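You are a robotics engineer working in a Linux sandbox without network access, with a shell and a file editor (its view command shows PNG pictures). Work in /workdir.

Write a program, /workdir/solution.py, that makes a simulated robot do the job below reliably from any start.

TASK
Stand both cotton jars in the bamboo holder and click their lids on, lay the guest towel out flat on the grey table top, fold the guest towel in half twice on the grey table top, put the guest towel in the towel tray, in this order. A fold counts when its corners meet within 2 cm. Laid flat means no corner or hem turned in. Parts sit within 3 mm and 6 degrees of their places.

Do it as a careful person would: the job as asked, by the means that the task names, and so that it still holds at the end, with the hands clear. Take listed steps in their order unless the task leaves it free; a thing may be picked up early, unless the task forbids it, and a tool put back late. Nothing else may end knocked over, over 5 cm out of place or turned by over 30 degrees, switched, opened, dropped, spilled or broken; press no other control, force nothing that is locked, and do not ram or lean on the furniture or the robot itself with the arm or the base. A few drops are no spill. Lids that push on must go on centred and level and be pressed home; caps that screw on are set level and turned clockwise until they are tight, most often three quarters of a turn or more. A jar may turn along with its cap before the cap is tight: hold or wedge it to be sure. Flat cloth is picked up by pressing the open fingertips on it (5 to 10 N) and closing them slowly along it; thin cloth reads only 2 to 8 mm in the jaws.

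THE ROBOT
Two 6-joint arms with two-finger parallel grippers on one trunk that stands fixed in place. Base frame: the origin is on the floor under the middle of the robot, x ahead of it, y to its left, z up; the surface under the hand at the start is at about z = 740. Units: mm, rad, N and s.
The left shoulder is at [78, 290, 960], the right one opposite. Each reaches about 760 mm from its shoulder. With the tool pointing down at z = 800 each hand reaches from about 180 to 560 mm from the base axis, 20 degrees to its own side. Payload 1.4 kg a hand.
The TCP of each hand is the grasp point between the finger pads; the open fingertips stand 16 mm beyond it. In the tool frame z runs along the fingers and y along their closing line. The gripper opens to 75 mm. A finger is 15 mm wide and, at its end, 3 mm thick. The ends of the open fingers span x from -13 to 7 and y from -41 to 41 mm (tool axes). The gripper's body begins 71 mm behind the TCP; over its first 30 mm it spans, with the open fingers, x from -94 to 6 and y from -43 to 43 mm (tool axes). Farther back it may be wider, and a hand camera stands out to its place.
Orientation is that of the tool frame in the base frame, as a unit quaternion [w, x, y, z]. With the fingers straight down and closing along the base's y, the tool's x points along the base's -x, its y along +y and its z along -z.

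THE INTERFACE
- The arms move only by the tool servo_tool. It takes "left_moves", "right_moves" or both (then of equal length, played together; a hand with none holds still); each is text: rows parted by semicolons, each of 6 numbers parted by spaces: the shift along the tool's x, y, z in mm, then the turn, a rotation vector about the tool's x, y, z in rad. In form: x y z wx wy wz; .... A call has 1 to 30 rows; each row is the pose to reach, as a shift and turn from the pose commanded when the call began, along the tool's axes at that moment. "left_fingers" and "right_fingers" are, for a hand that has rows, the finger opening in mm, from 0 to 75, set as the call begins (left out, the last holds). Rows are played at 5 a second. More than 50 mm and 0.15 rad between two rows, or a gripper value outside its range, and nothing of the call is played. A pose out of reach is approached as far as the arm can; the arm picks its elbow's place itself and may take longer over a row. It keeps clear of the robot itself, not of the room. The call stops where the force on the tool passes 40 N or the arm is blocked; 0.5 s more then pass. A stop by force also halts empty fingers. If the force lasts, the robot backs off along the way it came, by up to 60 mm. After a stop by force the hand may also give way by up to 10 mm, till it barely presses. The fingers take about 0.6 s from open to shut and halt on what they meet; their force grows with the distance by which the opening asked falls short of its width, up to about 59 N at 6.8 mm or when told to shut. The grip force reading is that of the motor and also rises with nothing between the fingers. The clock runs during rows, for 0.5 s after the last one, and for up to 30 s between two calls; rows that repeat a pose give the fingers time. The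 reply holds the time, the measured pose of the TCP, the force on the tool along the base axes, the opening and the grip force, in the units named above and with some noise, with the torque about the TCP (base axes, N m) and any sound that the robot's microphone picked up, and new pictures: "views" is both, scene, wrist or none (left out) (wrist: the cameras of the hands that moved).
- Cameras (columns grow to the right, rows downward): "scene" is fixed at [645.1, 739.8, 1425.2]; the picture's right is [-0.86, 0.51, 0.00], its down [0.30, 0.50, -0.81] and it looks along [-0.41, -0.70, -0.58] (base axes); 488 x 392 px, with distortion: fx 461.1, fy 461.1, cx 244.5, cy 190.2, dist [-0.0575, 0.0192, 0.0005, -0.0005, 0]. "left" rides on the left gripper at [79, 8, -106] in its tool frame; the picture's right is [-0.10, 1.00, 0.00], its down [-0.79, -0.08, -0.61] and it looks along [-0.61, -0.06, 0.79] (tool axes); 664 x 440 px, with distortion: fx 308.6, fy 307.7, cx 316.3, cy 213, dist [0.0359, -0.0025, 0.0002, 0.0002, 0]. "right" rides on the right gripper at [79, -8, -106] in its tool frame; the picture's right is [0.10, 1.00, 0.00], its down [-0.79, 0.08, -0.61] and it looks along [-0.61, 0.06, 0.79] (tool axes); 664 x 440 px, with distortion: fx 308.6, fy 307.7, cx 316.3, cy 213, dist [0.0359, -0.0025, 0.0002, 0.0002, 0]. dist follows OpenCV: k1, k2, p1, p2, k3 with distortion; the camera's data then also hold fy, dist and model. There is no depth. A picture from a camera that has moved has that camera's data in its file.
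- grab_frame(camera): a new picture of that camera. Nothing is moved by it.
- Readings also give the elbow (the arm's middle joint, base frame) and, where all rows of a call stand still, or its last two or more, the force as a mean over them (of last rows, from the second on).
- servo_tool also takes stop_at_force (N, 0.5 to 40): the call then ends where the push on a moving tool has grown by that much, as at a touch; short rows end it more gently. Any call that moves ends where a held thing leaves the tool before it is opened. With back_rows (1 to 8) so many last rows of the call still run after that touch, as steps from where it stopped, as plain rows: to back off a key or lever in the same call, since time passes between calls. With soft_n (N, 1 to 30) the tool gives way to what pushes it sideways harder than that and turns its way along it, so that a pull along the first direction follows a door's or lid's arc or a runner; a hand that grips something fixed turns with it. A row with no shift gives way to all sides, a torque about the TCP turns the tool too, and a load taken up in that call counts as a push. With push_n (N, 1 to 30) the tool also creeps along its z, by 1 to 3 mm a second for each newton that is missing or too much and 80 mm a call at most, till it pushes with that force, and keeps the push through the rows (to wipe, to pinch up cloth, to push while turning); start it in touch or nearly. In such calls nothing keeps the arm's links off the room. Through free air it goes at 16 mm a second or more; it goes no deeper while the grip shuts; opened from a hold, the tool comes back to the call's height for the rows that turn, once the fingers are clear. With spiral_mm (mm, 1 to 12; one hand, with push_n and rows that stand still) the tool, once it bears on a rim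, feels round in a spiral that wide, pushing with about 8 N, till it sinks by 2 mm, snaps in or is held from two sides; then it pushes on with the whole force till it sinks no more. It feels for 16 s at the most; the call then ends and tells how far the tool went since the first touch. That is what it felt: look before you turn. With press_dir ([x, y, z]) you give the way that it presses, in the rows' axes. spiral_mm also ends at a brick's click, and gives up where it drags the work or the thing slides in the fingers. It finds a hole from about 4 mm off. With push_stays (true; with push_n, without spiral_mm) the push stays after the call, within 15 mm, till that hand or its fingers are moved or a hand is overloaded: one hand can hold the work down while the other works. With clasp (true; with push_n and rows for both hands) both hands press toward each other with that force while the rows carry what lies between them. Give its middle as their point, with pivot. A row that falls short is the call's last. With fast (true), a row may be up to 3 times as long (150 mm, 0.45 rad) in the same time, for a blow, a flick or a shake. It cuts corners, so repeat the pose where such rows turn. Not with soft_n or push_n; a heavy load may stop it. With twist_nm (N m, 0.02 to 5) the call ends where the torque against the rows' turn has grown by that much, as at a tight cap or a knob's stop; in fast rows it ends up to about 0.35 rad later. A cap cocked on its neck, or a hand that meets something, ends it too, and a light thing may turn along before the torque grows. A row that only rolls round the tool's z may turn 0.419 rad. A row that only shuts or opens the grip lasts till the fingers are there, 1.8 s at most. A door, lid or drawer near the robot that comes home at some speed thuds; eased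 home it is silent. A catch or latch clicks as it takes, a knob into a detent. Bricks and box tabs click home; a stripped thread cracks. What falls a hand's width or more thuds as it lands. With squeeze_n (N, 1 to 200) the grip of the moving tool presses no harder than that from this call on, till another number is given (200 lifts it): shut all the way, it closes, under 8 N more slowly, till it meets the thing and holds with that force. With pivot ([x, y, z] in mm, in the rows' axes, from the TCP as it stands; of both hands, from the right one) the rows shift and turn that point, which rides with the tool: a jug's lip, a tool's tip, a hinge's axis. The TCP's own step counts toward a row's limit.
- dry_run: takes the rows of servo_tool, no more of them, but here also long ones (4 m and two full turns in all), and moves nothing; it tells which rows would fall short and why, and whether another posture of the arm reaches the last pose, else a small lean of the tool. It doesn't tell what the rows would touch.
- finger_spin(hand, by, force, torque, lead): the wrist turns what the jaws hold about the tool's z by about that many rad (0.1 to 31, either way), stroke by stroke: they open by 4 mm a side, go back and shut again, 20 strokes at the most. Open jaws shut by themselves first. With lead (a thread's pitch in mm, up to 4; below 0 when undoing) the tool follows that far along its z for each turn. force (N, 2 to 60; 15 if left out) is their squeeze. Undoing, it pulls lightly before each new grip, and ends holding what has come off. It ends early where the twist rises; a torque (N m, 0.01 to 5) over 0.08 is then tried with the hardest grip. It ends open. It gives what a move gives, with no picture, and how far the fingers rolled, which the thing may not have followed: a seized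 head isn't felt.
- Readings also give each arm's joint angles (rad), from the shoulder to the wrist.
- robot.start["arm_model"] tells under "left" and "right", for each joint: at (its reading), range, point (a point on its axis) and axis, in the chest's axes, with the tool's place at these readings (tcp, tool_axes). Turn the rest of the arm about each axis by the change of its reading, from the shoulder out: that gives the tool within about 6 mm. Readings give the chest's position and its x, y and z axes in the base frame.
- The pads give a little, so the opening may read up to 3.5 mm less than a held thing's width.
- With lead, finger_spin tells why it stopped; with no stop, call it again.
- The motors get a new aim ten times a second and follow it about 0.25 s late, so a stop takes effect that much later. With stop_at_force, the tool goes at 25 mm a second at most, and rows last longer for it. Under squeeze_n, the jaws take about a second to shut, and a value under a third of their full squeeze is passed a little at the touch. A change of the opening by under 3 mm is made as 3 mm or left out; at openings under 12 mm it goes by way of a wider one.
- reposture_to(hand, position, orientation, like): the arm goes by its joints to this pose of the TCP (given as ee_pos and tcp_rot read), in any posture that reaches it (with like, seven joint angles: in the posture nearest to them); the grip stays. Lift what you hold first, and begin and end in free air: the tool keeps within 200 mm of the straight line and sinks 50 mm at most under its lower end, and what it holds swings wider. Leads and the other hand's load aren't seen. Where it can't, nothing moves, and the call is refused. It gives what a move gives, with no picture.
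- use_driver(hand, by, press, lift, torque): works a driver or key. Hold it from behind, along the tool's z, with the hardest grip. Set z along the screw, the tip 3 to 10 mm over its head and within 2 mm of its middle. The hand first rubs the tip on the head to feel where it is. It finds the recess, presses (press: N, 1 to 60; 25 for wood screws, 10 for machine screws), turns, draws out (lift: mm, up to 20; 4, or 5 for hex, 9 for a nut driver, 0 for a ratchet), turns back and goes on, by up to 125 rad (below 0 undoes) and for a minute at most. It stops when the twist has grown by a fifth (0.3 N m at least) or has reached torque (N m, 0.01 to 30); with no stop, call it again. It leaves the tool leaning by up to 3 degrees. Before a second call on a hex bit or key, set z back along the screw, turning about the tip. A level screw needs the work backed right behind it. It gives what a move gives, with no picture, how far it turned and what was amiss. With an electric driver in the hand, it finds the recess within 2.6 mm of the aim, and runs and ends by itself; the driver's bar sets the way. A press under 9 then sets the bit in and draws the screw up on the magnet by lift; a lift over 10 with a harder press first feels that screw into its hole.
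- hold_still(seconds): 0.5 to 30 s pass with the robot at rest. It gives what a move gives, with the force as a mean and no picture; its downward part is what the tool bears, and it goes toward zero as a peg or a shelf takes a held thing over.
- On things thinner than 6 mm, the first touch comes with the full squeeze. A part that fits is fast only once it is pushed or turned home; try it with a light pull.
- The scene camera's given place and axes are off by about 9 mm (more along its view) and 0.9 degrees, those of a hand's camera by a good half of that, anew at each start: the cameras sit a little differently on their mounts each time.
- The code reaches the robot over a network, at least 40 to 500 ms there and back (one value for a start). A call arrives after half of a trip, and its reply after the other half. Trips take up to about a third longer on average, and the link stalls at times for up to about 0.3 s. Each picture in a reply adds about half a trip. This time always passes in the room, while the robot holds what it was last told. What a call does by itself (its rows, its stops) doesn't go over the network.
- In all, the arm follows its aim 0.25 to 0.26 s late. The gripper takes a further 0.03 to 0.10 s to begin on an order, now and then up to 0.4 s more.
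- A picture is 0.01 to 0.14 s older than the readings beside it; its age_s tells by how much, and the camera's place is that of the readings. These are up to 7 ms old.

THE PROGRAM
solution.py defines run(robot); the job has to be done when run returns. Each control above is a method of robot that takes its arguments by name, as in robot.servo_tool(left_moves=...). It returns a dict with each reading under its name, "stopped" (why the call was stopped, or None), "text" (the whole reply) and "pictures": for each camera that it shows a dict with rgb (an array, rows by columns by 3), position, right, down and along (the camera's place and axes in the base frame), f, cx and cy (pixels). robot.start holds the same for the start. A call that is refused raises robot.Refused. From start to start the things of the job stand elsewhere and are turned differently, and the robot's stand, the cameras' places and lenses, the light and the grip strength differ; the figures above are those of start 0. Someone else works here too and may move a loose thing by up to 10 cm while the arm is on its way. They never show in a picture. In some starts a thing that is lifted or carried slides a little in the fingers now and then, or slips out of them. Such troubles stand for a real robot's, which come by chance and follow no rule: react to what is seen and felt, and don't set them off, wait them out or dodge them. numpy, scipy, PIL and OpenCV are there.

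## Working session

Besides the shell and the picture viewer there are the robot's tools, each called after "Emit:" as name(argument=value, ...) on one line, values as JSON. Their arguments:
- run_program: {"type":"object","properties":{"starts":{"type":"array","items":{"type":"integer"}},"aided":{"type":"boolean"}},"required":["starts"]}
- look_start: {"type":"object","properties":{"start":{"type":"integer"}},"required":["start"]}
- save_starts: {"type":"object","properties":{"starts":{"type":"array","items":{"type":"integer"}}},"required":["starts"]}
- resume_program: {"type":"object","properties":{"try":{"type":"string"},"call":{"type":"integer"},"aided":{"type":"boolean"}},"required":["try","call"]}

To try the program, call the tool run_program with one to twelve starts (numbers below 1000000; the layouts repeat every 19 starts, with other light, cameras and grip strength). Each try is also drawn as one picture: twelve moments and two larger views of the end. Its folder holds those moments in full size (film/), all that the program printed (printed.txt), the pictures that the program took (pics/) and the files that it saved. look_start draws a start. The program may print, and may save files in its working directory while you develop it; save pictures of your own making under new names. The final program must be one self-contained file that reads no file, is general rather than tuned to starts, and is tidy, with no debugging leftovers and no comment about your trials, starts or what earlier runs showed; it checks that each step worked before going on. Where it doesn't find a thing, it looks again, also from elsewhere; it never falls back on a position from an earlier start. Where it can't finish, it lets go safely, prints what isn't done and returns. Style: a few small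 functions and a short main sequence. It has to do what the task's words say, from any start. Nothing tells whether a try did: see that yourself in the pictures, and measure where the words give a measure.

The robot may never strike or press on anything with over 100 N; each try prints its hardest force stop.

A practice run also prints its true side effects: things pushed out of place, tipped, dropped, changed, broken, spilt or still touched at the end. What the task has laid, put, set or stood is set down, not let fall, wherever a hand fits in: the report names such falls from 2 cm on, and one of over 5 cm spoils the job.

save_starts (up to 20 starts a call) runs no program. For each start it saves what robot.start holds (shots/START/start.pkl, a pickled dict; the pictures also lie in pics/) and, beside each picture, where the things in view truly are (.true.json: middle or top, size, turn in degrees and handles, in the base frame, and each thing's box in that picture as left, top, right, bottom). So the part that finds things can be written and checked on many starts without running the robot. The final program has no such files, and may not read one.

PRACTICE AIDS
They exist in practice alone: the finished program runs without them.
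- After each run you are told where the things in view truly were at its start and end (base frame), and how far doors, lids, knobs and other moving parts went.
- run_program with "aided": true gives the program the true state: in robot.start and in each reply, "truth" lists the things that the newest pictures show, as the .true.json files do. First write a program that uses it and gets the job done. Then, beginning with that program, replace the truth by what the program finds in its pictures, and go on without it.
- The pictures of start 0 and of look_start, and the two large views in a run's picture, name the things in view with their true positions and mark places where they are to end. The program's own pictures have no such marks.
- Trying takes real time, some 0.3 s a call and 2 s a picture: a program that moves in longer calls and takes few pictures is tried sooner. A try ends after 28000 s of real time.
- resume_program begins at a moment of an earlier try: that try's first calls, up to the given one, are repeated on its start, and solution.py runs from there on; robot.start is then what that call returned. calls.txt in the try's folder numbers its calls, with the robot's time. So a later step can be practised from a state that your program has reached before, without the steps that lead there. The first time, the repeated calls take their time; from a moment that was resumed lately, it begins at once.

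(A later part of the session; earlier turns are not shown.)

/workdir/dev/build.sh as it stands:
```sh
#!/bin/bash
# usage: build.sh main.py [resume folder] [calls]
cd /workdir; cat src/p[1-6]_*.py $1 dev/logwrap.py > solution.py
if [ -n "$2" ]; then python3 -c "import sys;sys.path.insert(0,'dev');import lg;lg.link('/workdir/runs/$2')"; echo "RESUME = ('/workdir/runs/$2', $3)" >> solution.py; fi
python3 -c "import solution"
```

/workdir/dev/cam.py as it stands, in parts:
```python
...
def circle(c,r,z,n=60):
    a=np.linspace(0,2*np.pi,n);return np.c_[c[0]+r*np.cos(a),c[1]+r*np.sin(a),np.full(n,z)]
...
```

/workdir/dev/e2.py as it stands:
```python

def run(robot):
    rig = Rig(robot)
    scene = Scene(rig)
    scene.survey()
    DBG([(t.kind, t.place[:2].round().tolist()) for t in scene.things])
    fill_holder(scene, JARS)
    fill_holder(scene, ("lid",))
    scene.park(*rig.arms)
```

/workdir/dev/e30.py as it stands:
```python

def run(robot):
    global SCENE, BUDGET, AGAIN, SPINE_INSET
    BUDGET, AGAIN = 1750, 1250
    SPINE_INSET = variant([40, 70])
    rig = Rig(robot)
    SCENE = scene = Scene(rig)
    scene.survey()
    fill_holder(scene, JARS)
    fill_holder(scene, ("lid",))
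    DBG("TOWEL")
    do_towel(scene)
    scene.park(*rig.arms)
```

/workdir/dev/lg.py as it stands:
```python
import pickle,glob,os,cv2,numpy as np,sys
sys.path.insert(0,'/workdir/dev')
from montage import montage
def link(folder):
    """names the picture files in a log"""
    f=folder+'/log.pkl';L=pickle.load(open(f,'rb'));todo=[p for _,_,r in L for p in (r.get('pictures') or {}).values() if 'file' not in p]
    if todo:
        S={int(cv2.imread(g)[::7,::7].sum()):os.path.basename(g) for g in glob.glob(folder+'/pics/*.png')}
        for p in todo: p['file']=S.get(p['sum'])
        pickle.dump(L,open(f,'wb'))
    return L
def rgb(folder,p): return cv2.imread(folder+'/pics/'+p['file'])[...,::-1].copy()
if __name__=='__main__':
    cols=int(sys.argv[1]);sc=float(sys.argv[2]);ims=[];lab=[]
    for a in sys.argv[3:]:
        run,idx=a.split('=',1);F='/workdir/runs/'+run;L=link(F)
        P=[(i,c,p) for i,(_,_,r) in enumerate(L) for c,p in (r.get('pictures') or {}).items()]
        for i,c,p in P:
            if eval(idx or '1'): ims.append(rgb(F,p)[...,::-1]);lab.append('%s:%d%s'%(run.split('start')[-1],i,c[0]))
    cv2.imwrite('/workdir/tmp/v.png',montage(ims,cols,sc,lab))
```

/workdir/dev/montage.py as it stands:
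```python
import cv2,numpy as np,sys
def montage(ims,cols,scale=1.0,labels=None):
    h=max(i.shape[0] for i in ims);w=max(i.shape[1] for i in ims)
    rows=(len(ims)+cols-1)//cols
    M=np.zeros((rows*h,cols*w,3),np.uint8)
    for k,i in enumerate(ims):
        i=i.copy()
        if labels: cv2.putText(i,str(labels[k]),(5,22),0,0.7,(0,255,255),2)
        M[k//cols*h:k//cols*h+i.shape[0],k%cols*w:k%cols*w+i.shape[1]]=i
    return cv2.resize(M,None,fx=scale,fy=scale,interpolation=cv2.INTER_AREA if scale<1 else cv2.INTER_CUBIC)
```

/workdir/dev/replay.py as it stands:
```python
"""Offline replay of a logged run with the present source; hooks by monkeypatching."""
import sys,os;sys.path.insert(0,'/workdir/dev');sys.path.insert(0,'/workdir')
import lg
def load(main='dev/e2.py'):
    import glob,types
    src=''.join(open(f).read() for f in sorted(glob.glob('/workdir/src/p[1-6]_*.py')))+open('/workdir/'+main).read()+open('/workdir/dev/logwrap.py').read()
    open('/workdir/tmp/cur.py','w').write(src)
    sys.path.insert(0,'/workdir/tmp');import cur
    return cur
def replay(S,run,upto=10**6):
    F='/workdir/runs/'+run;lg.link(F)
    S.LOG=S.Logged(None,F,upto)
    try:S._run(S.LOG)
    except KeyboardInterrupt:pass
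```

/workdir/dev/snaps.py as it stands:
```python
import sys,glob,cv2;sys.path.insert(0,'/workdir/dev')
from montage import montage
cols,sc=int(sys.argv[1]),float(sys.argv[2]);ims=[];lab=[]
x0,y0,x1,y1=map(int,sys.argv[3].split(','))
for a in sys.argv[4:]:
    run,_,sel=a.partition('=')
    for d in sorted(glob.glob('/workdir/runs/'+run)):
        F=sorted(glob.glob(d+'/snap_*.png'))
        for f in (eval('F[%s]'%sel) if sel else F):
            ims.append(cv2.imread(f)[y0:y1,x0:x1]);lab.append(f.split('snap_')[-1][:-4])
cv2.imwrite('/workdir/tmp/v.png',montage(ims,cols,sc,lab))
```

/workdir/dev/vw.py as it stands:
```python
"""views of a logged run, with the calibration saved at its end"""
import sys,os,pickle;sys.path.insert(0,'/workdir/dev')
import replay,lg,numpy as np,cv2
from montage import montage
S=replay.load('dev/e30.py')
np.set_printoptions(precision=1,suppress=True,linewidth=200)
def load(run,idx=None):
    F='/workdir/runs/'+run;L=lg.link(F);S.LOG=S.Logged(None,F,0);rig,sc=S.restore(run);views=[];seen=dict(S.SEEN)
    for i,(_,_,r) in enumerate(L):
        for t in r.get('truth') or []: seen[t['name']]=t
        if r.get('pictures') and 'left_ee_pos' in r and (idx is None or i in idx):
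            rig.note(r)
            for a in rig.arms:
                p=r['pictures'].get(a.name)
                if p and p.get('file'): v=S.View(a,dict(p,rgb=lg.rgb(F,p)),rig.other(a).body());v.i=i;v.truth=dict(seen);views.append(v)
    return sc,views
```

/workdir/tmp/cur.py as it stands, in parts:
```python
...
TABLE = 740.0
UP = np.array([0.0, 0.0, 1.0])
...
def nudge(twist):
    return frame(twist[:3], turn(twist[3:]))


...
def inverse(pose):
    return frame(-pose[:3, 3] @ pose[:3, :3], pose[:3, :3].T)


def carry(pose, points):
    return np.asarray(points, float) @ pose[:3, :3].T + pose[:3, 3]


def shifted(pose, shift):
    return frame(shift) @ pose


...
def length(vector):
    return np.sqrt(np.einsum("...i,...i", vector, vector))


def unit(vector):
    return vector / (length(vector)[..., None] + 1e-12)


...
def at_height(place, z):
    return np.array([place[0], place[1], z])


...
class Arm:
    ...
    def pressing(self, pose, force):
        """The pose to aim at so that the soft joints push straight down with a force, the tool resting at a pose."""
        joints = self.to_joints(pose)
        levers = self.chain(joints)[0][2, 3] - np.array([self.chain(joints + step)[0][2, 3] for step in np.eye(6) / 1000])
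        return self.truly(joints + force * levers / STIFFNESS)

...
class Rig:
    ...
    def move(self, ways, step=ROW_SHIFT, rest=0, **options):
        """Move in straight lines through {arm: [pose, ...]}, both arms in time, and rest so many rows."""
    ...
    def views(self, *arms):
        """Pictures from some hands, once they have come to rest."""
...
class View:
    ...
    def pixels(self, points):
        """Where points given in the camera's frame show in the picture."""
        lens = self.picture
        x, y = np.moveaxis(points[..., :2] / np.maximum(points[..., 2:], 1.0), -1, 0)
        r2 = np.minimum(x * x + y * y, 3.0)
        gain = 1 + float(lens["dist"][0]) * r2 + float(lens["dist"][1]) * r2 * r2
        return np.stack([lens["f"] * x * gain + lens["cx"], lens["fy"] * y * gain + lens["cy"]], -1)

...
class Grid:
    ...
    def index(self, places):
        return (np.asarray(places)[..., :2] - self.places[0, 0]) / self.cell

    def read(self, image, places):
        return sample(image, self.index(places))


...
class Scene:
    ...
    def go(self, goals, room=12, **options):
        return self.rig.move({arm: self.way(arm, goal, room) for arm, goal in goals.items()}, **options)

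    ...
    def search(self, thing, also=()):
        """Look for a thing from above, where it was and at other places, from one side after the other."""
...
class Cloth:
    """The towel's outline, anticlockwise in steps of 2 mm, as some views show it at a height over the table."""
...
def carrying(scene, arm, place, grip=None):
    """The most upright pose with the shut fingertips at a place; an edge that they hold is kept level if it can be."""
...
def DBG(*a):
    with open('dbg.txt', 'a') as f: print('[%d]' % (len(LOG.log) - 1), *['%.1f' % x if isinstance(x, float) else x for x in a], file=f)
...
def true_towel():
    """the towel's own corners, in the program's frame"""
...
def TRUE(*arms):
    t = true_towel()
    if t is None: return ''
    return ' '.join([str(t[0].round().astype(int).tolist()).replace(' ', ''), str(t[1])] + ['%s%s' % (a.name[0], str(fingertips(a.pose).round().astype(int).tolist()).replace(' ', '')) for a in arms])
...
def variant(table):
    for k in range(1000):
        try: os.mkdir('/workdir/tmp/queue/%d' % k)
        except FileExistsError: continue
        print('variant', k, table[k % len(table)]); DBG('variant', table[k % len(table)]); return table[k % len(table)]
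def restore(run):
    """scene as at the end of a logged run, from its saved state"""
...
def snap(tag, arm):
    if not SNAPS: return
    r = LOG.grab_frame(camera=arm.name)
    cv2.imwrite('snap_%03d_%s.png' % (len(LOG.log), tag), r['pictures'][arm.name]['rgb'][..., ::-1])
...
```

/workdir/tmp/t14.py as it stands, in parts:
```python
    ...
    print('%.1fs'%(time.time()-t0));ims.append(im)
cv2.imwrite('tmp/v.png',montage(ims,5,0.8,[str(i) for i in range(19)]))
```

Emit:
resume_program(try="052_start28", call=146, aided=true)

```text
start 28: the program ran to its end; ended at 375 s after 19 calls; force stops 0; side effects: none; picture: runs/056_start28/film.png
truly, at the start (base frame, mm): bamboo holder middle [525.0, 292.0, 750.0], turned -91.0 degrees; cotton bud jar middle [339.0, 170.0, 775.0], turned 154.0 degrees; cotton pad jar middle [630.0, 260.0, 775.0], turned 59.0 degrees; bamboo lid middle [412.0, 359.0, 754.0], turned -68.0 degrees; bamboo lid middle [436.0, 237.0, 754.0], turned -45.0 degrees; guest towel middle [453.0, -78.0, 759.0], its own corners [[406.0, -113.0, 743.0], [519.0, -169.0, 743.0], [523.0, 89.0, 743.0], [333.0, -101.0, 762.0]], 35% lying open; grey table top top [588.0, -50.0, 740.0], turned -90.0 degrees; tray top [438.0, -425.0, 746.0], turned -90.0 degrees
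truly, at the end (base frame, mm): bamboo holder middle [525.0, 291.0, 750.0], turned -91.0 degrees; cotton bud jar middle [526.0, 333.0, 783.0], turned -177.0 degrees; cotton pad jar middle [523.0, 247.0, 783.0], turned 56.0 degrees; bamboo lid middle [523.0, 247.0, 826.0], turned -84.0 degrees; bamboo lid middle [526.0, 333.0, 826.0], turned -31.0 degrees; guest towel middle [437.0, -423.0, 760.0], its own corners [[490.0, -368.0, 749.0], [528.0, -371.0, 749.0], [529.0, -363.0, 754.0], [531.0, -360.0, 759.0]], 25% lying open; grey table top top [588.0, -50.0, 740.0], turned -90.0 degrees; tray top [438.0, -425.0, 746.0], turned -90.0 degrees; towel tray middle [438.0, -425.0, 752.0], turned -90.0 degrees; box of nitrile gloves middle [838.0, -550.0, 773.0], turned -84.0 degrees
variant 2 {'a': 52, 'b': 60, 'ws': [75, 55, 35, 0], 'F': 9, 'way': [(125, 215), (120, 160), (55, 115), (-10, 70), (-70, 50)], 'then': [(25, -28)]}
75.2 REL [[0,0,9],[38,-3,9],[39,5,14],[41,8,19]] short 38 4 long 8 42 diag 39 11 open 0.25
calls 20 clock None real 157
```

```bash
cd /workdir; grep -h -E "grasped|hanging|down|TRAY" runs/05[4-6]_start28/dbg.txt | cut -c1-150; python3 dev/snaps.py 3 0.7 0,0,664,440 '05[4-6]_start28=1:'
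```

```text
[9] grasped True 16.8 REL [[0,0,3],[3,-5,8],[5,-13,13],[11,-12,26]] short 6 6 long 8 16 diag 14 11 open 0.19
[10] hanging 16.8 REL [[0,0,184],[1,-5,192],[2,-15,197],[7,-16,210]] short 5 5 long 10 17 diag 15 13 open 0.10
[12] down 16.0 REL [[0,0,16],[6,-2,27],[14,1,35],[11,8,47]] short 6 8 long 9 14 diag 14 11 open 0.19
[18] TRAY REL [[0,0,9],[23,-11,9],[35,-7,12],[36,-5,26]] short 25 2 long 13 36 diag 36 14 open 0.23
[8] grasped True 18.4 REL [[0,0,15],[0,-5,18],[1,-14,20],[3,-18,33]] short 5 4 long 9 18 diag 14 13 open 0.21
[9] hanging 18.0 REL [[0,0,201],[0,-5,203],[1,-15,204],[1,-21,217]] short 5 6 long 10 21 diag 15 16 open 0.11
[13] down 16.0 REL [[0,0,16],[2,0,22],[9,1,31],[3,4,45]] short 2 7 long 7 5 diag 9 4 open 0.20
[19] TRAY REL [[0,0,9],[-1,-4,15],[0,0,21],[-4,6,23]] short 4 7 long 4 7 diag 0 10 open 0.25
[9] grasped True 18.0 REL [[0,0,16],[0,-4,17],[2,-15,20],[5,-15,32]] short 4 3 long 11 16 diag 15 12 open 0.20
[10] hanging 17.6 REL [[0,0,200],[0,-3,200],[1,-15,202],[3,-17,214]] short 3 3 long 12 17 diag 15 14 open 0.11
[13] down 16.8 REL [[0,0,10],[3,2,13],[13,3,16],[17,6,29]] short 4 5 long 10 18 diag 13 15 open 0.20
[19] TRAY REL [[0,0,9],[38,-3,9],[39,5,14],[41,8,19]] short 38 4 long 8 42 diag 39 11 open 0.25
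```

```bash
cd /workdir; grep -h CLOSE runs/052_start*/dbg.txt | cut -c1-60; cat > tmp/t20.py <<'EOF'
import sys;sys.path.insert(0,'/workdir/dev')
from vw import *
import glob,re
ims=[];lab=[]
for d in sorted(glob.glob('runs/052_start*')):
    for l in open(d+'/dbg.txt'):
        if 'CLOSE' in l:
            i=int(l[1:l.index(']')]); sc,vs=load(d[5:],[i]); v=vs[0]
            T=np.array(eval(re.search(r'(\[\[\S+\]\])',l).group(1)),float)
            cam=S.nudge(np.array(eval(re.search(r'cam (\[.*?\])',l).group(1))))
            px=v.pixels(S.carry(S.inverse(cam),T)); c=px.mean(0).astype(int)
            im=np.pad(v.picture['rgb'][...,::-1],((100,100),(100,100),(0,0)))[c[1]+40:c[1]+160,c[0]+20:c[0]+180]
            im=np.clip(im*1.7,0,255).astype(np.uint8); im=cv2.resize(im,None,fx=3,fy=3,interpolation=cv2.INTER_CUBIC)
            for k in np.argsort(T[:,2]): p=((px[k]-c+[80,60]+.5)*3).astype(int); cv2.circle(im,p.tolist(),2,(0,0,255),-1)
            ims.append(im);lab.append(d[9:])
cv2.imwrite('tmp/v.png',montage(ims,3,1,lab))
EOF
python3 tmp/t20.py
```

```text
[259] CLOSE right place [ 458.4 -358.1  752. ] dir [ 61.9 -7
[257] CLOSE right place [ 486.3 -243.5  752. ] dir [ 51.4 -8
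[264] CLOSE left place [533.7 -24.1 752. ] dir [59.4 80.5] o
[232] CLOSE right place [ 463.2 -222.2  752. ] dir [ 51.4 -8
[149] CLOSE right place [ 500.2 -177.   752. ] dir [ 48.2 -8
[219] CLOSE left place [475.3 103.5 752. ] dir [41.1 91.2] o
```

View /workdir/tmp/v.png

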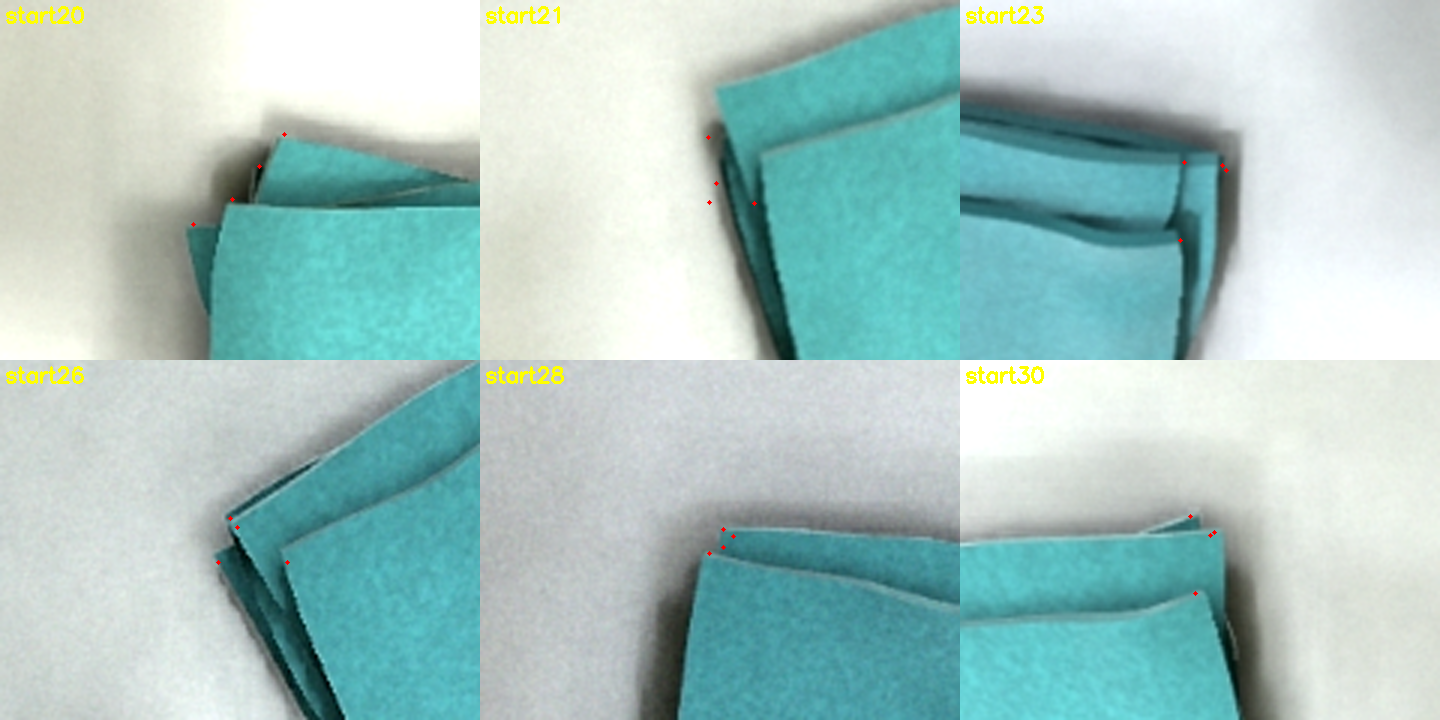

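```bash
cd /workdir; for s in 20 21 23 26 28 29 30; do echo "== $s"; awk '/FOLD1/{p=1;t=""} p{t=t $0 "\n"} /FOLD2/{printf "%s", t; p=0; exit}' runs/052_start$s/dbg.txt | grep -E 'box|aim|lifted|again|over|released' | sed -E 's/ +/ /g; s/\.0//g; s/REL.*//' | cut -c1-150 ; done
```

```text
== 20
[239] box [[456, -78], [439, -491], [293, -71], [276, -484]] [412.9 163.2] fill 0.88 
[241] aim right [23.7 -5.1] corner [455.6 -78. ]
[247] lifted right tilt 7 op 5.3 [[430,-477,762],[438,-471,745],[427,-77,774],[448,-97,755]] 0.48 r[361,-101,765]
[249] again right [ 443.4 -380.7] (array([-7. , 22.4]), np.float64(1.9))
[251] again right [ 436.4 -358.3] (array([ 3.6, -2.8]), np.float64(2.2))
[252] over 5.2 [[436,-363,754],[441,-354,745],[440,-344,773],[453,-337,754]] 0.26 r[371,-336,765] tilt 0
[254] released [[437,-363,751],[441,-354,744],[447,-346,761],[455,-337,751]] 0.27
== 21
[236] box [[486, 86], [482, -346], [327, 87], [322, -345]] [432. 159.1] fill 0.88 
[239] aim right [-0.4 12. ] corner [486. 85.7]
[245] lifted right tilt 25 op 4.9 [[447,81,753],[480,68,774],[480,-325,758],[485,-319,748]] 0.49 r[417,40,766]
[247] again right [ 482.7 -236.3] None
[249] again right [ 482.7 -236.3] None
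[250] over 4.6 [[459,-199,790],[481,-220,782],[488,-222,751],[491,-215,746]] 0.27 r[414,-212,766] tilt 24
[252] released [[479,-218,762],[486,-235,753],[488,-222,748],[492,-216,743]] 0.28
== 23
[243] box [[545, 110], [500, -328], [385, 126], [340, -312]] [440.4 160.9] fill 0.87 
[246] aim right [ 5.5 12.1] corner [ 499.7 -328.5]
[252] lifted right tilt 7 op 4.7 [[532,92,754],[534,86,749],[479,-299,773],[488,-273,789]] 0.48 r[430,-276,766]
[254] again right [533.3 0.2] (array([-14.4, -37.7]), np.float64(2.8))
[256] again right [519. -37.5] None
[257] over 4.7 [[523,-27,752],[526,-34,746],[502,-55,780],[509,-34,770]] 0.26 r[447,-53,765] tilt 0
[259] released [[524,-27,752],[526,-34,746],[514,-44,762],[514,-25,754]] 0.26
== 26
[212] box [[470, 84], [463, -342], [311, 86], [305, -340]] [426.1 158.6] fill 0.89 
[214] aim right [1.6 8. ] corner [469.8 83.6]
[220] lifted right tilt 19 op 4.1 [[444,68,767],[457,64,765],[453,-337,760],[464,-330,746]] 0.48 r[399,46,765]
[222] again right [ 464.9 -232.5] None
[224] again right [ 464.9 -232.5] (array([-3.6, 10.4]), np.float64(1.8))
[225] over 4.1 [[439,-198,782],[456,-213,772],[457,-224,750],[466,-217,745]] 0.27 r[392,-196,765] tilt 18
[227] released [[449,-211,762],[456,-223,756],[457,-225,749],[465,-217,743]] 0.27
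== 28
[127] box [[496, 137], [497, -305], [335, 136], [337, -305]] [441.5 160.6] fill 0.85 
[130] aim left [12.1 11.9] corner [495.6 136.8]
[137] lifted left tilt 14 op 4.8 [[490,-276,746],[488,-280,757],[487,114,773],[463,131,751]] 0.49 l[413,93,765]
[139] again left [ 496.9 -194.8] (array([-16.6, 32. ]), np.float64(1.9))
[141] again left [ 480.4 -162.8] None
[142] over 4.8 [[485,-169,746],[483,-172,752],[483,-149,786],[448,-91,778]] 0.25 l[409,-138,763] tilt 17
[144] released [[486,-165,743],[484,-169,748],[487,-172,754],[490,-167,759]] 0.27
== 29
[141] box [[482, 194], [487, -246], [325, 192], [330, -248]] [439.9 157. ] fill 0.86 
[144] aim left [20.1 9.8] corner [481.6 194.1]
[151] lifted left tilt 19 op 4.8 [[468,-210,764],[483,-213,744],[450,190,760],[470,172,753]] 0.48 l[390,154,765]
[153] again left [ 485.4 -135.8] None
[155] again left [ 485.4 -135.8] None
[156] over 4.8 [[473,-109,751],[481,-109,743],[486,-110,786],[496,-119,748]] 0.27 l[416,-112,763] tilt 18
[158] released [[474,-109,748],[481,-109,743],[499,-111,750],[499,-118,743]] 0.29
== 30
[198] box [[451, 227], [496, -206], [296, 210], [341, -222]] [434.5 156.1] fill 0.90 
[201] aim right [19.3 12. ] corner [ 496.5 -205.5]
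[207] lifted right tilt 14 op 4.8 [[465,-182,786],[481,-174,775],[446,217,753],[452,210,745]] 0.48 r[404,-172,767]
[209] again right [462.4 117.2] (array([ -2.5, -29.5]), np.float64(3.4))
[211] again right [460. 87.8] (array([-2.1, 4.3]), np.float64(2.7))
[212] over 4.8 [[455,75,787],[466,90,777],[463,102,750],[468,95,744]] 0.27 r[390,61,765] tilt 12
[214] released [[464,86,761],[469,99,753],[463,102,749],[468,96,743]] 0.27
```

```bash
cd /workdir; cat > tmp/t21.py <<'EOF'
import sys;sys.path.insert(0,'/workdir/dev')
from vw import *
import glob,re
ims=[];lab=[]
for d in sorted(glob.glob('runs/052_start*')):
    L=open(d+'/dbg.txt').read().split('\n')
    for n,l in enumerate(L):
        if 'FOLD1' in l and 'box' in L[n+2]:
            i=int(L[n+2][1:L[n+2].index(']')]); im=cv2.imread(d+'/top_%03d.png'%i)
            ims.append(np.clip(im[175:305,115:365]*1.3,0,255).astype(np.uint8));lab.append(d[9:]+' %d'%i)
print(len(ims))
cv2.imwrite('tmp/v.png',montage(ims[:9],3,2,lab))
EOF
python3 tmp/t21.py
```

```text
9
```

View /workdir/tmp/v.png

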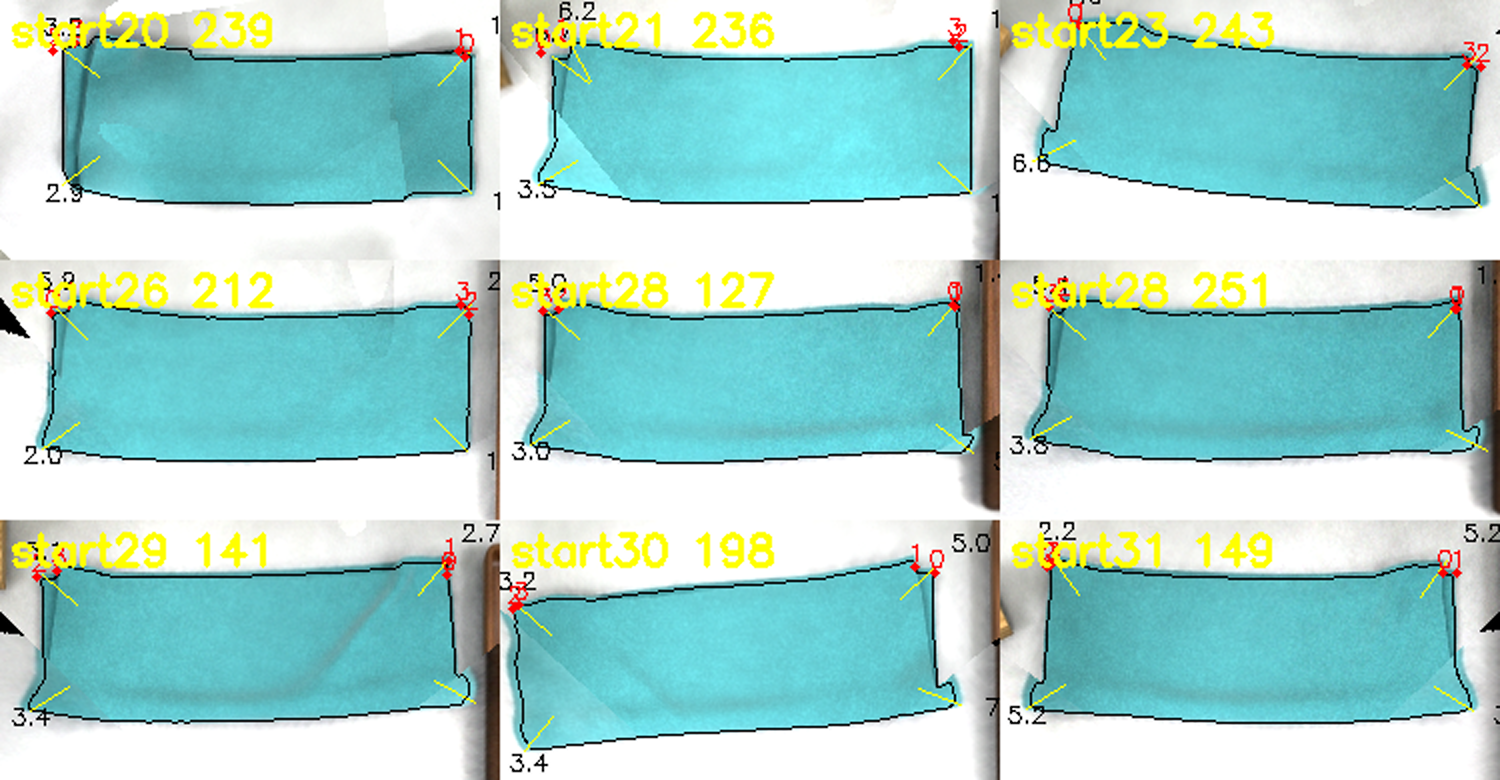

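```bash
cd /workdir; cat > tmp/t22.py <<'EOF'
import sys;sys.path.insert(0,'/workdir/dev')
from vw import *
import glob,re
ims=[];lab=[]
def truth(v):
    S.SEEN=v.truth; S.LOG.log=[]; return S.true_towel()[0]
for d in sorted(glob.glob('runs/052_start*')):
    txt=open(d+'/dbg.txt').read()
    for m in re.finditer(r'FOLD1\n.*\n\[(\d+)\] box (\[\[.*?\]\]).*\n\[(\d+)\] aim (\w+) .*corner (\[.*\])\n((?:.*\n)*?).*FOLD2',txt):
        if 'ROUND' in m.group(6): continue
        box=np.array(eval(m.group(2))); ia=int(m.group(3)); arm=m.group(4); st=[int(x) for x in re.findall(r'\[(\d+)\] again',m.group(6))]
        c=np.array(m.group(5)[1:-1].split(),float); k=S.length(box[:2]-c).argmin()
        along=S.unit(box[1-k]-box[k]); across=S.unit(box[2+k]-box[k])
        sc,vs=load(d[5:],[ia]+st); out=d[9:]
        for v in vs:
            if v.arm.name!=arm: continue
            T=truth(v); mov=v.i==ia
            two=T[np.argsort(T[:,:2]@along)[:2]] if mov else T[np.argsort(T[:,2])[:2]]
            two=two[np.argsort(two[:,2])]; ax=np.array([along if mov else -along,across])
            cl=S.Cloth([v],two[0,:2],5); rim=(cl.outline[~cl.hidden]-two[0,:2])@ax.T
            hem=rim[(rim[:,0]>55)&(rim[:,0]<130)&(abs(rim[:,1])<35),1]; end=rim[(rim[:,1]>40)&(rim[:,1]<100)&(abs(rim[:,0])<45),0]
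            f=lambda a:'%5.1f(%2d)'%(np.median(a) if len(a) else np.nan,len(a))
            out+=' | end %s hem %s up %s'%(f(end),f(hem),((two[1]-two[0])[:2]@ax.T).round().astype(int))
            im=v.picture['rgb'][...,::-1].copy()
            for p in v.pixels(S.carry(S.inverse(v.camera),T)): cv2.circle(im,p.astype(int).tolist(),3,(0,0,255),-1)
            ims.append(np.clip(im[:340]*1.3,0,255).astype(np.uint8));lab.append(d[9:]+' %d'%v.i)
        print(out)
cv2.imwrite('tmp/v.png',montage(ims[:15],3,.7,lab))
EOF
python3 tmp/t22.py
```

```text
start20 | end   2.9(30) hem  -0.9(19) up [22 -8] | end -13.6(13) hem  10.0(38) up [-6  8] | end -13.9(30) hem  33.0( 5) up [-6  8]
start21 | end   4.4(30) hem  -9.6(36) up [ 19 -12] | end   nan( 0) hem   nan( 0) up [-6  5] | end   nan( 0) hem   8.6(27) up [-6  5]
start23 | end   2.3(30) hem   0.7(22) up [13 -1] | end  -6.0(30) hem  -7.0(37) up [-7  4] | end  -2.5(30) hem -12.4( 7) up [-7  4]
start26 | end   3.2(30) hem  -4.8(30) up [18 -8] | end   nan( 0) hem   3.6(37) up [-7 11] | end  -6.8(27) hem  19.2(35) up [-7 11]
start28 | end  -0.1(30) hem  -1.0(28) up [16 -3] | end  -2.2(22) hem  -6.6(38) up [-3  3] | end   0.2(33) hem -22.4(29) up [-3  3]
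start29 | end   3.2(30) hem  -0.7(28) up [19 -5] | end   nan( 0) hem   nan( 0) up [ 3 14] | end  11.9(62) hem -27.7(15) up [ 3 14]
start30 | end   5.2(31) hem -11.2(23) up [19 -8] | end  -4.2(23) hem  -2.3(38) up [-7  4] | end  -3.5(30) hem -21.7(15) up [-7  4]
```

View /workdir/tmp/v.png

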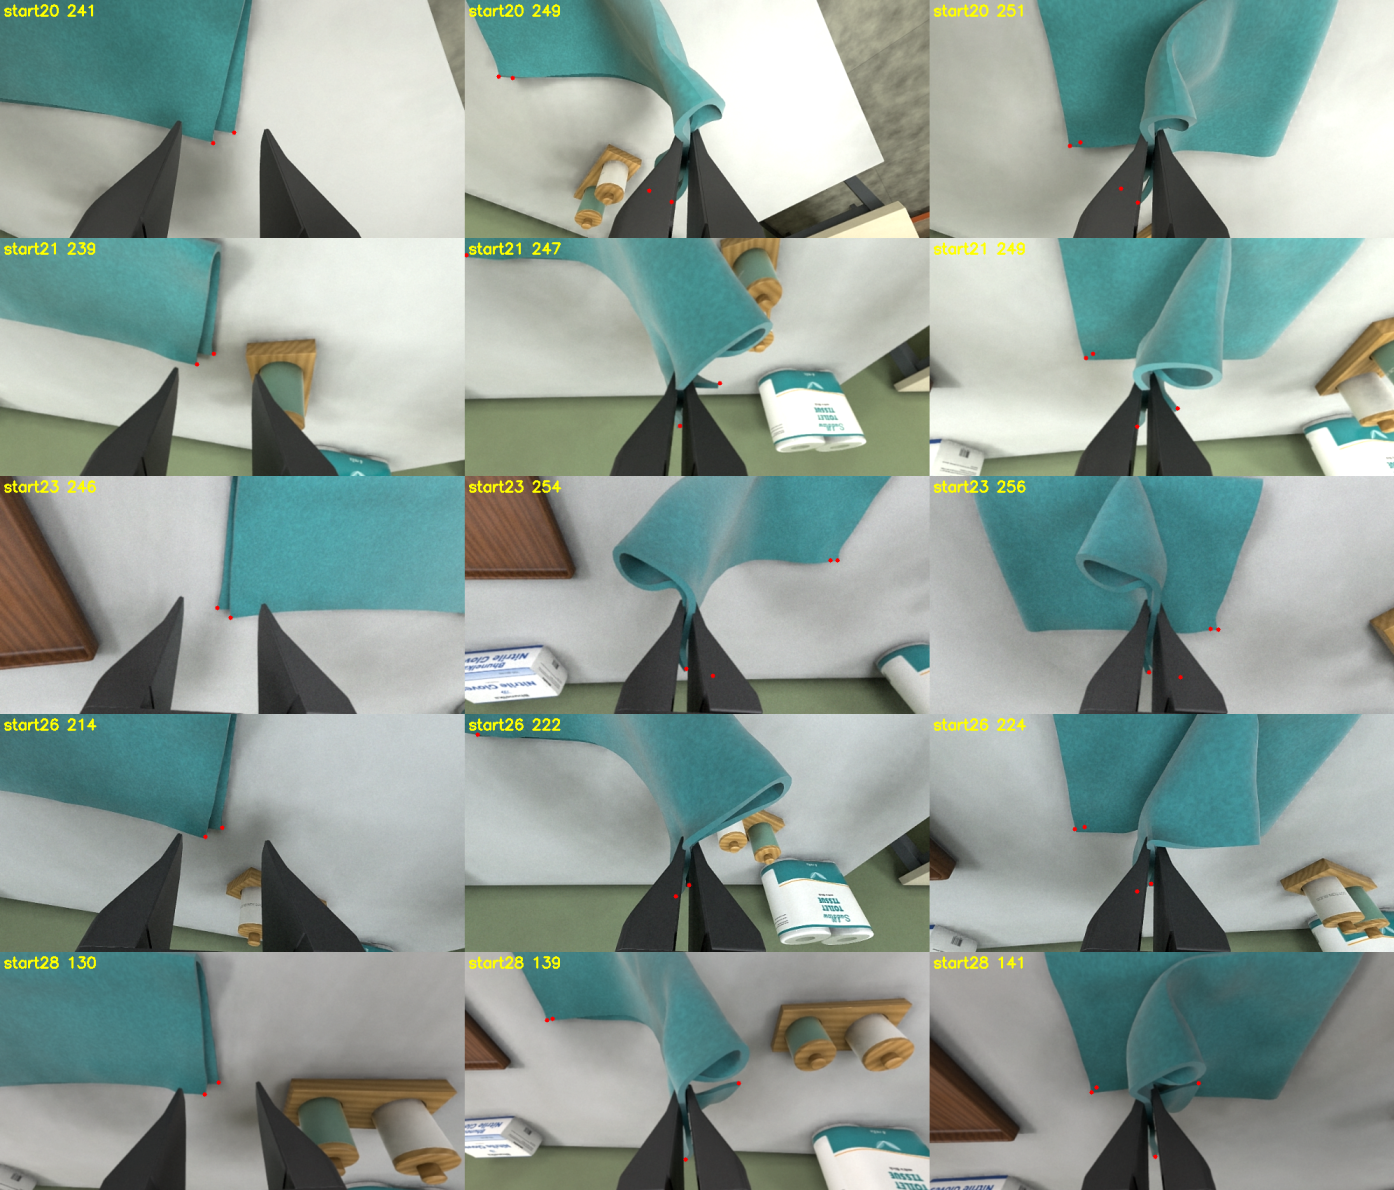

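```bash
cd /workdir; grep -h -A2 FOLD1 runs/052_start*/dbg.txt | grep -o "REL.*short" ; cat > dev/e32.py <<'EOF'
def run(robot):
    rig, scene = restore('052_start28'); V = variant(VARIANTS)
    DBG('before', TRUE())
    for rep in range(2):
        T = true_towel()[0]; goals = {}
        for arm in rig.arms:
            two = T[np.argsort(-arm.side * T[:, 1])[:2]]; top = two[two[:, 2].argmax()]
            goals[arm] = carrying(scene, arm, at_height(top[:2] + [-V['back'], -arm.side * V['inset']], TABLE + 45))
        scene.go(goals, room=60, fingers=0)
        rig.move({arm: [shifted(g, -z * UP) for z in (20, 30, 36, 39)] for arm, g in goals.items()}, 10, touching=True)
        rig.move({arm: [arm.pressing(shifted(arm.pose, -2 * UP), V['F'])] for arm in goals}, step=6, rest=V['rest'] * (1 + 3 * rep), touching=True)
        rig.views(*rig.arms); DBG('pressed', TRUE(*rig.arms))
        rig.move({arm: [shifted(g, 60 * UP)] for arm, g in goals.items()}, 15, fingers=75)
        rig.views(*rig.arms); DBG('after', TRUE()); snap('a', rig.arms[0]); snap('b', rig.arms[1])
VARIANTS = [dict(back=10, inset=10, F=10, rest=2)]
EOF
rm -rf tmp/queue; mkdir tmp/queue; dev/build.sh dev/e32.py
```

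```text
REL [[-7,-412,22],[0,-406,5],[0,0,3],[7,-22,18]] short
REL [[0,0,3],[12,-19,15],[7,-417,19],[12,-411,8]] short
REL [[40,408,14],[43,402,8],[0,0,3],[2,13,22]] short
REL [[0,0,3],[8,-18,15],[-3,-417,20],[8,-410,6]] short
REL [[5,-410,6],[3,-413,17],[3,-16,21],[0,0,4]] short
REL [[-1,-407,9],[-2,-409,21],[6,-13,14],[0,0,3]] short
REL [[2,-409,23],[17,-411,5],[0,0,3],[5,-19,17]] short
REL [[31,-415,6],[37,-395,20],[-5,7,13],[0,0,5]] short
REL [[0,14,22],[0,0,4],[4,409,5],[7,405,14]] short
```

Emit:
resume_program(try="052_start28", call=127, aided=true)

```text
start 28: the program ran to its end; ended at 319 s after 16 calls; force stops 0; side effects: none; picture: runs/057_start28/film.png
truly, at the start (base frame, mm): bamboo holder middle [525.0, 292.0, 750.0], turned -91.0 degrees; cotton bud jar middle [339.0, 170.0, 775.0], turned 154.0 degrees; cotton pad jar middle [630.0, 260.0, 775.0], turned 59.0 degrees; bamboo lid middle [412.0, 359.0, 754.0], turned -68.0 degrees; bamboo lid middle [436.0, 237.0, 754.0], turned -45.0 degrees; guest towel middle [453.0, -78.0, 759.0], its own corners [[406.0, -113.0, 743.0], [519.0, -169.0, 743.0], [523.0, 89.0, 743.0], [333.0, -101.0, 762.0]], 35% lying open; grey table top top [588.0, -50.0, 740.0], turned -90.0 degrees; tray top [438.0, -425.0, 746.0], turned -90.0 degrees
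truly, at the end (base frame, mm): bamboo holder middle [525.0, 291.0, 750.0], turned -91.0 degrees; cotton bud jar middle [526.0, 333.0, 783.0], turned -177.0 degrees; cotton pad jar middle [523.0, 247.0, 783.0], turned 56.0 degrees; bamboo lid middle [523.0, 247.0, 826.0], turned -84.0 degrees; bamboo lid middle [526.0, 333.0, 826.0], turned -31.0 degrees; guest towel middle [419.0, -83.0, 746.0], its own corners [[499.0, -270.0, 745.0], [498.0, -269.0, 751.0], [488.0, 109.0, 750.0], [484.0, 119.0, 744.0]], 50% lying open; grey table top top [588.0, -50.0, 740.0], turned -90.0 degrees; tray top [438.0, -434.0, 746.0], turned -91.0 degrees; towel tray middle [438.0, -434.0, 752.0], turned -91.0 degrees
variant 0 {'back': 10, 'inset': 10, 'F': 10, 'rest': 2}
calls 17 clock None real 60
```

```bash
cd /workdir; cat runs/057_start28/dbg.txt
```

```text
[0] variant {'back': 10, 'inset': 10, 'F': 10, 'rest': 2}
[0] before [[492,-285,746],[490,-288,757],[491,109,761],[488,125,744]] 0.52
[4] pressed [[492,-285,741],[491,-288,744],[493,110,744],[488,125,743]] 0.52 l[482,96,743] r[482,-277,743]
[6] after [[493,-277,745],[492,-276,753],[488,106,751],[482,121,743]] 0.51
[12] pressed [[493,-277,742],[492,-276,746],[488,106,743],[482,121,742]] 0.51 l[477,94,743] r[483,-266,744]
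[14] after [[493,-267,745],[492,-266,751],[485,112,750],[481,122,744]] 0.5
```

```bash
cd /workdir; cat tmp/t14.py; cat dev/replay.py | head -30; python3 - <<'EOF'
import json,numpy as np,glob
for s in range(19):
    T={}
    for f in glob.glob('/workdir/shots/%d/**/*.true.json'%s,recursive=True):
        d=json.load(open(f))
        for t in (d if isinstance(d,list) else d.get('things',d)): T[t['name']]=t
    t=T.get('towel tray'); h=T.get('bamboo holder'); tb=T.get('grey table top')
    if t is None: print(s,'no tray');continue
    c=np.array(t['centre'][:2]);d=c-[60,-300]
    print(s,'tray',c,'dist %.0f bearing %.0f'%(np.hypot(*d),np.degrees(np.arctan2(d[1],d[0]))),{k:v for k,v in t.items() if 'turn' in k},'holder',h and h['centre'][:2],'table',tb and {k:v for k,v in tb.items() if 'turn' in k or k in('centre','top')})
EOF
```

```text
import sys;sys.path.insert(0,'/workdir/tmp');from t13 import *
ims=[]
for s in range(19):
    sc,tw=layout(s);t0=time.time();print(s,end=' ')
    im=np.full((300,400,3),255,np.uint8);px=lambda p:np.stack([200-np.asarray(p)[...,1]/4,260-np.asarray(p)[...,0]/4],-1).round().astype(np.int32)
    for t in sc.things:
        z=S.KINDS[t.kind].size
        if len(z)==2: cv2.polylines(im,[px(S.carry(t.pose,np.array([[1,1,0],[1,-1,0],[-1,-1,0],[-1,1,0]])*[z[0]/2,z[1]/2,0]))],True,(0,0,0))
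    cv2.rectangle(im,px([168,437]).tolist(),px([-68,-437]).tolist(),(150,150,150))
    for a in sc.rig.arms: cv2.circle(im,px(a.foot).tolist(),660//4,(255,200,200))
    for k,p in enumerate(tw):cv2.circle(im,px(p).tolist(),2,(0,0,255) if k==2 else (0,160,0),-1)
    try:
        st=S.find_station(sc);F=S.station_points(st,np.array([1,-1,1,-1])*206,np.array([1,1,-1,-1])*145);cv2.polylines(im,[px(F[[0,1,3,2]])],True,(160,160,0),2)
        P=S.plan_second_fold(sc,np.r_[F[2:]+190*st.away,F[2:]+40*st.away]);a=P.grip.edge;b=P.goal+P.grip.aside;cv2.arrowedLine(im,px(a).tolist(),px(b).tolist(),(255,0,0) if P.arm.side>0 else (0,0,255))
        print('f2',P.arm.name,'tilt %.0f cost %.2f'%(np.degrees(P.grip.tilt),P.cost),'to', 'left' if P.grip.inward[1]>0 else 'right',end=' ')
    except S.Failed as e:print(e,end='')
    print('%.1fs'%(time.time()-t0));ims.append(im)
cv2.imwrite('tmp/v.png',montage(ims,5,0.8,[str(i) for i in range(19)]))
"""Offline replay of a logged run with the present source; hooks by monkeypatching."""
import sys,os;sys.path.insert(0,'/workdir/dev');sys.path.insert(0,'/workdir')
import lg
def load(main='dev/e2.py'):
    import glob,types
    src=''.join(open(f).read() for f in sorted(glob.glob('/workdir/src/p[1-6]_*.py')))+open('/workdir/'+main).read()+open('/workdir/dev/logwrap.py').read()
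    open('/workdir/tmp/cur.py','w').write(src)
    sys.path.insert(0,'/workdir/tmp');import cur
    return cur
def replay(S,run,upto=10**6):
    F='/workdir/runs/'+run;lg.link(F)
    S.LOG=S.Logged(None,F,upto)
    try:S._run(S.LOG)
    except KeyboardInterrupt:pass
0 tray [ 388. -475.] dist 372 bearing -28 {} holder [527.0, 192.0] table {'top': [538.0, -100.0, 740.0]}
1 tray [   9. -540.] dist 245 bearing -102 {} holder [661.0, -259.0] table {'top': [380.0, -380.0, 740.0]}
2 tray [ 388. -475.] dist 372 bearing -28 {} holder [498.0, 174.0] table {'top': [538.0, -100.0, 740.0]}
3 tray [   9. -540.] dist 245 bearing -102 {} holder [528.0, -135.0] table {'top': [380.0, -380.0, 740.0]}
4 no tray
5 tray [ 338. -325.] dist 279 bearing -5 {} holder [599.0, 333.0] table {'top': [488.0, 50.0, 740.0]}
6 tray [ 338. -275.] dist 279 bearing 5 {} holder [365.0, 491.0] table {'top': [488.0, 100.0, 740.0]}
7 tray [ 388. -475.] dist 372 bearing -28 {} holder [596.0, 190.0] table {'top': [538.0, -100.0, 740.0]}
8 tray [  45. -504.] dist 205 bearing -94 {} holder [527.0, -88.0] table {'top': [416.0, -345.0, 740.0]}
9 no tray
10 no tray
11 tray [ 388. -375.] dist 336 bearing -13 {} holder [607.0, 335.0] table {'top': [538.0, 0.0, 740.0]}
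12 tray [ 388. -325.] dist 329 bearing -4 {} holder [433.0, 368.0] table {'top': [538.0, 50.0, 740.0]}
13 no tray
14 tray [ 388. -475.] dist 372 bearing -28 {} holder [449.0, 291.0] table None
15 no tray
16 no tray
17 tray [ 388. -375.] dist 336 bearing -13 {} holder [502.0, 500.0] table {'top': [538.0, 0.0, 740.0]}
18 tray [ 338. -275.] dist 279 bearing 5 {} holder [494.0, 511.0] table {'top': [488.0, 100.0, 740.0]}
```

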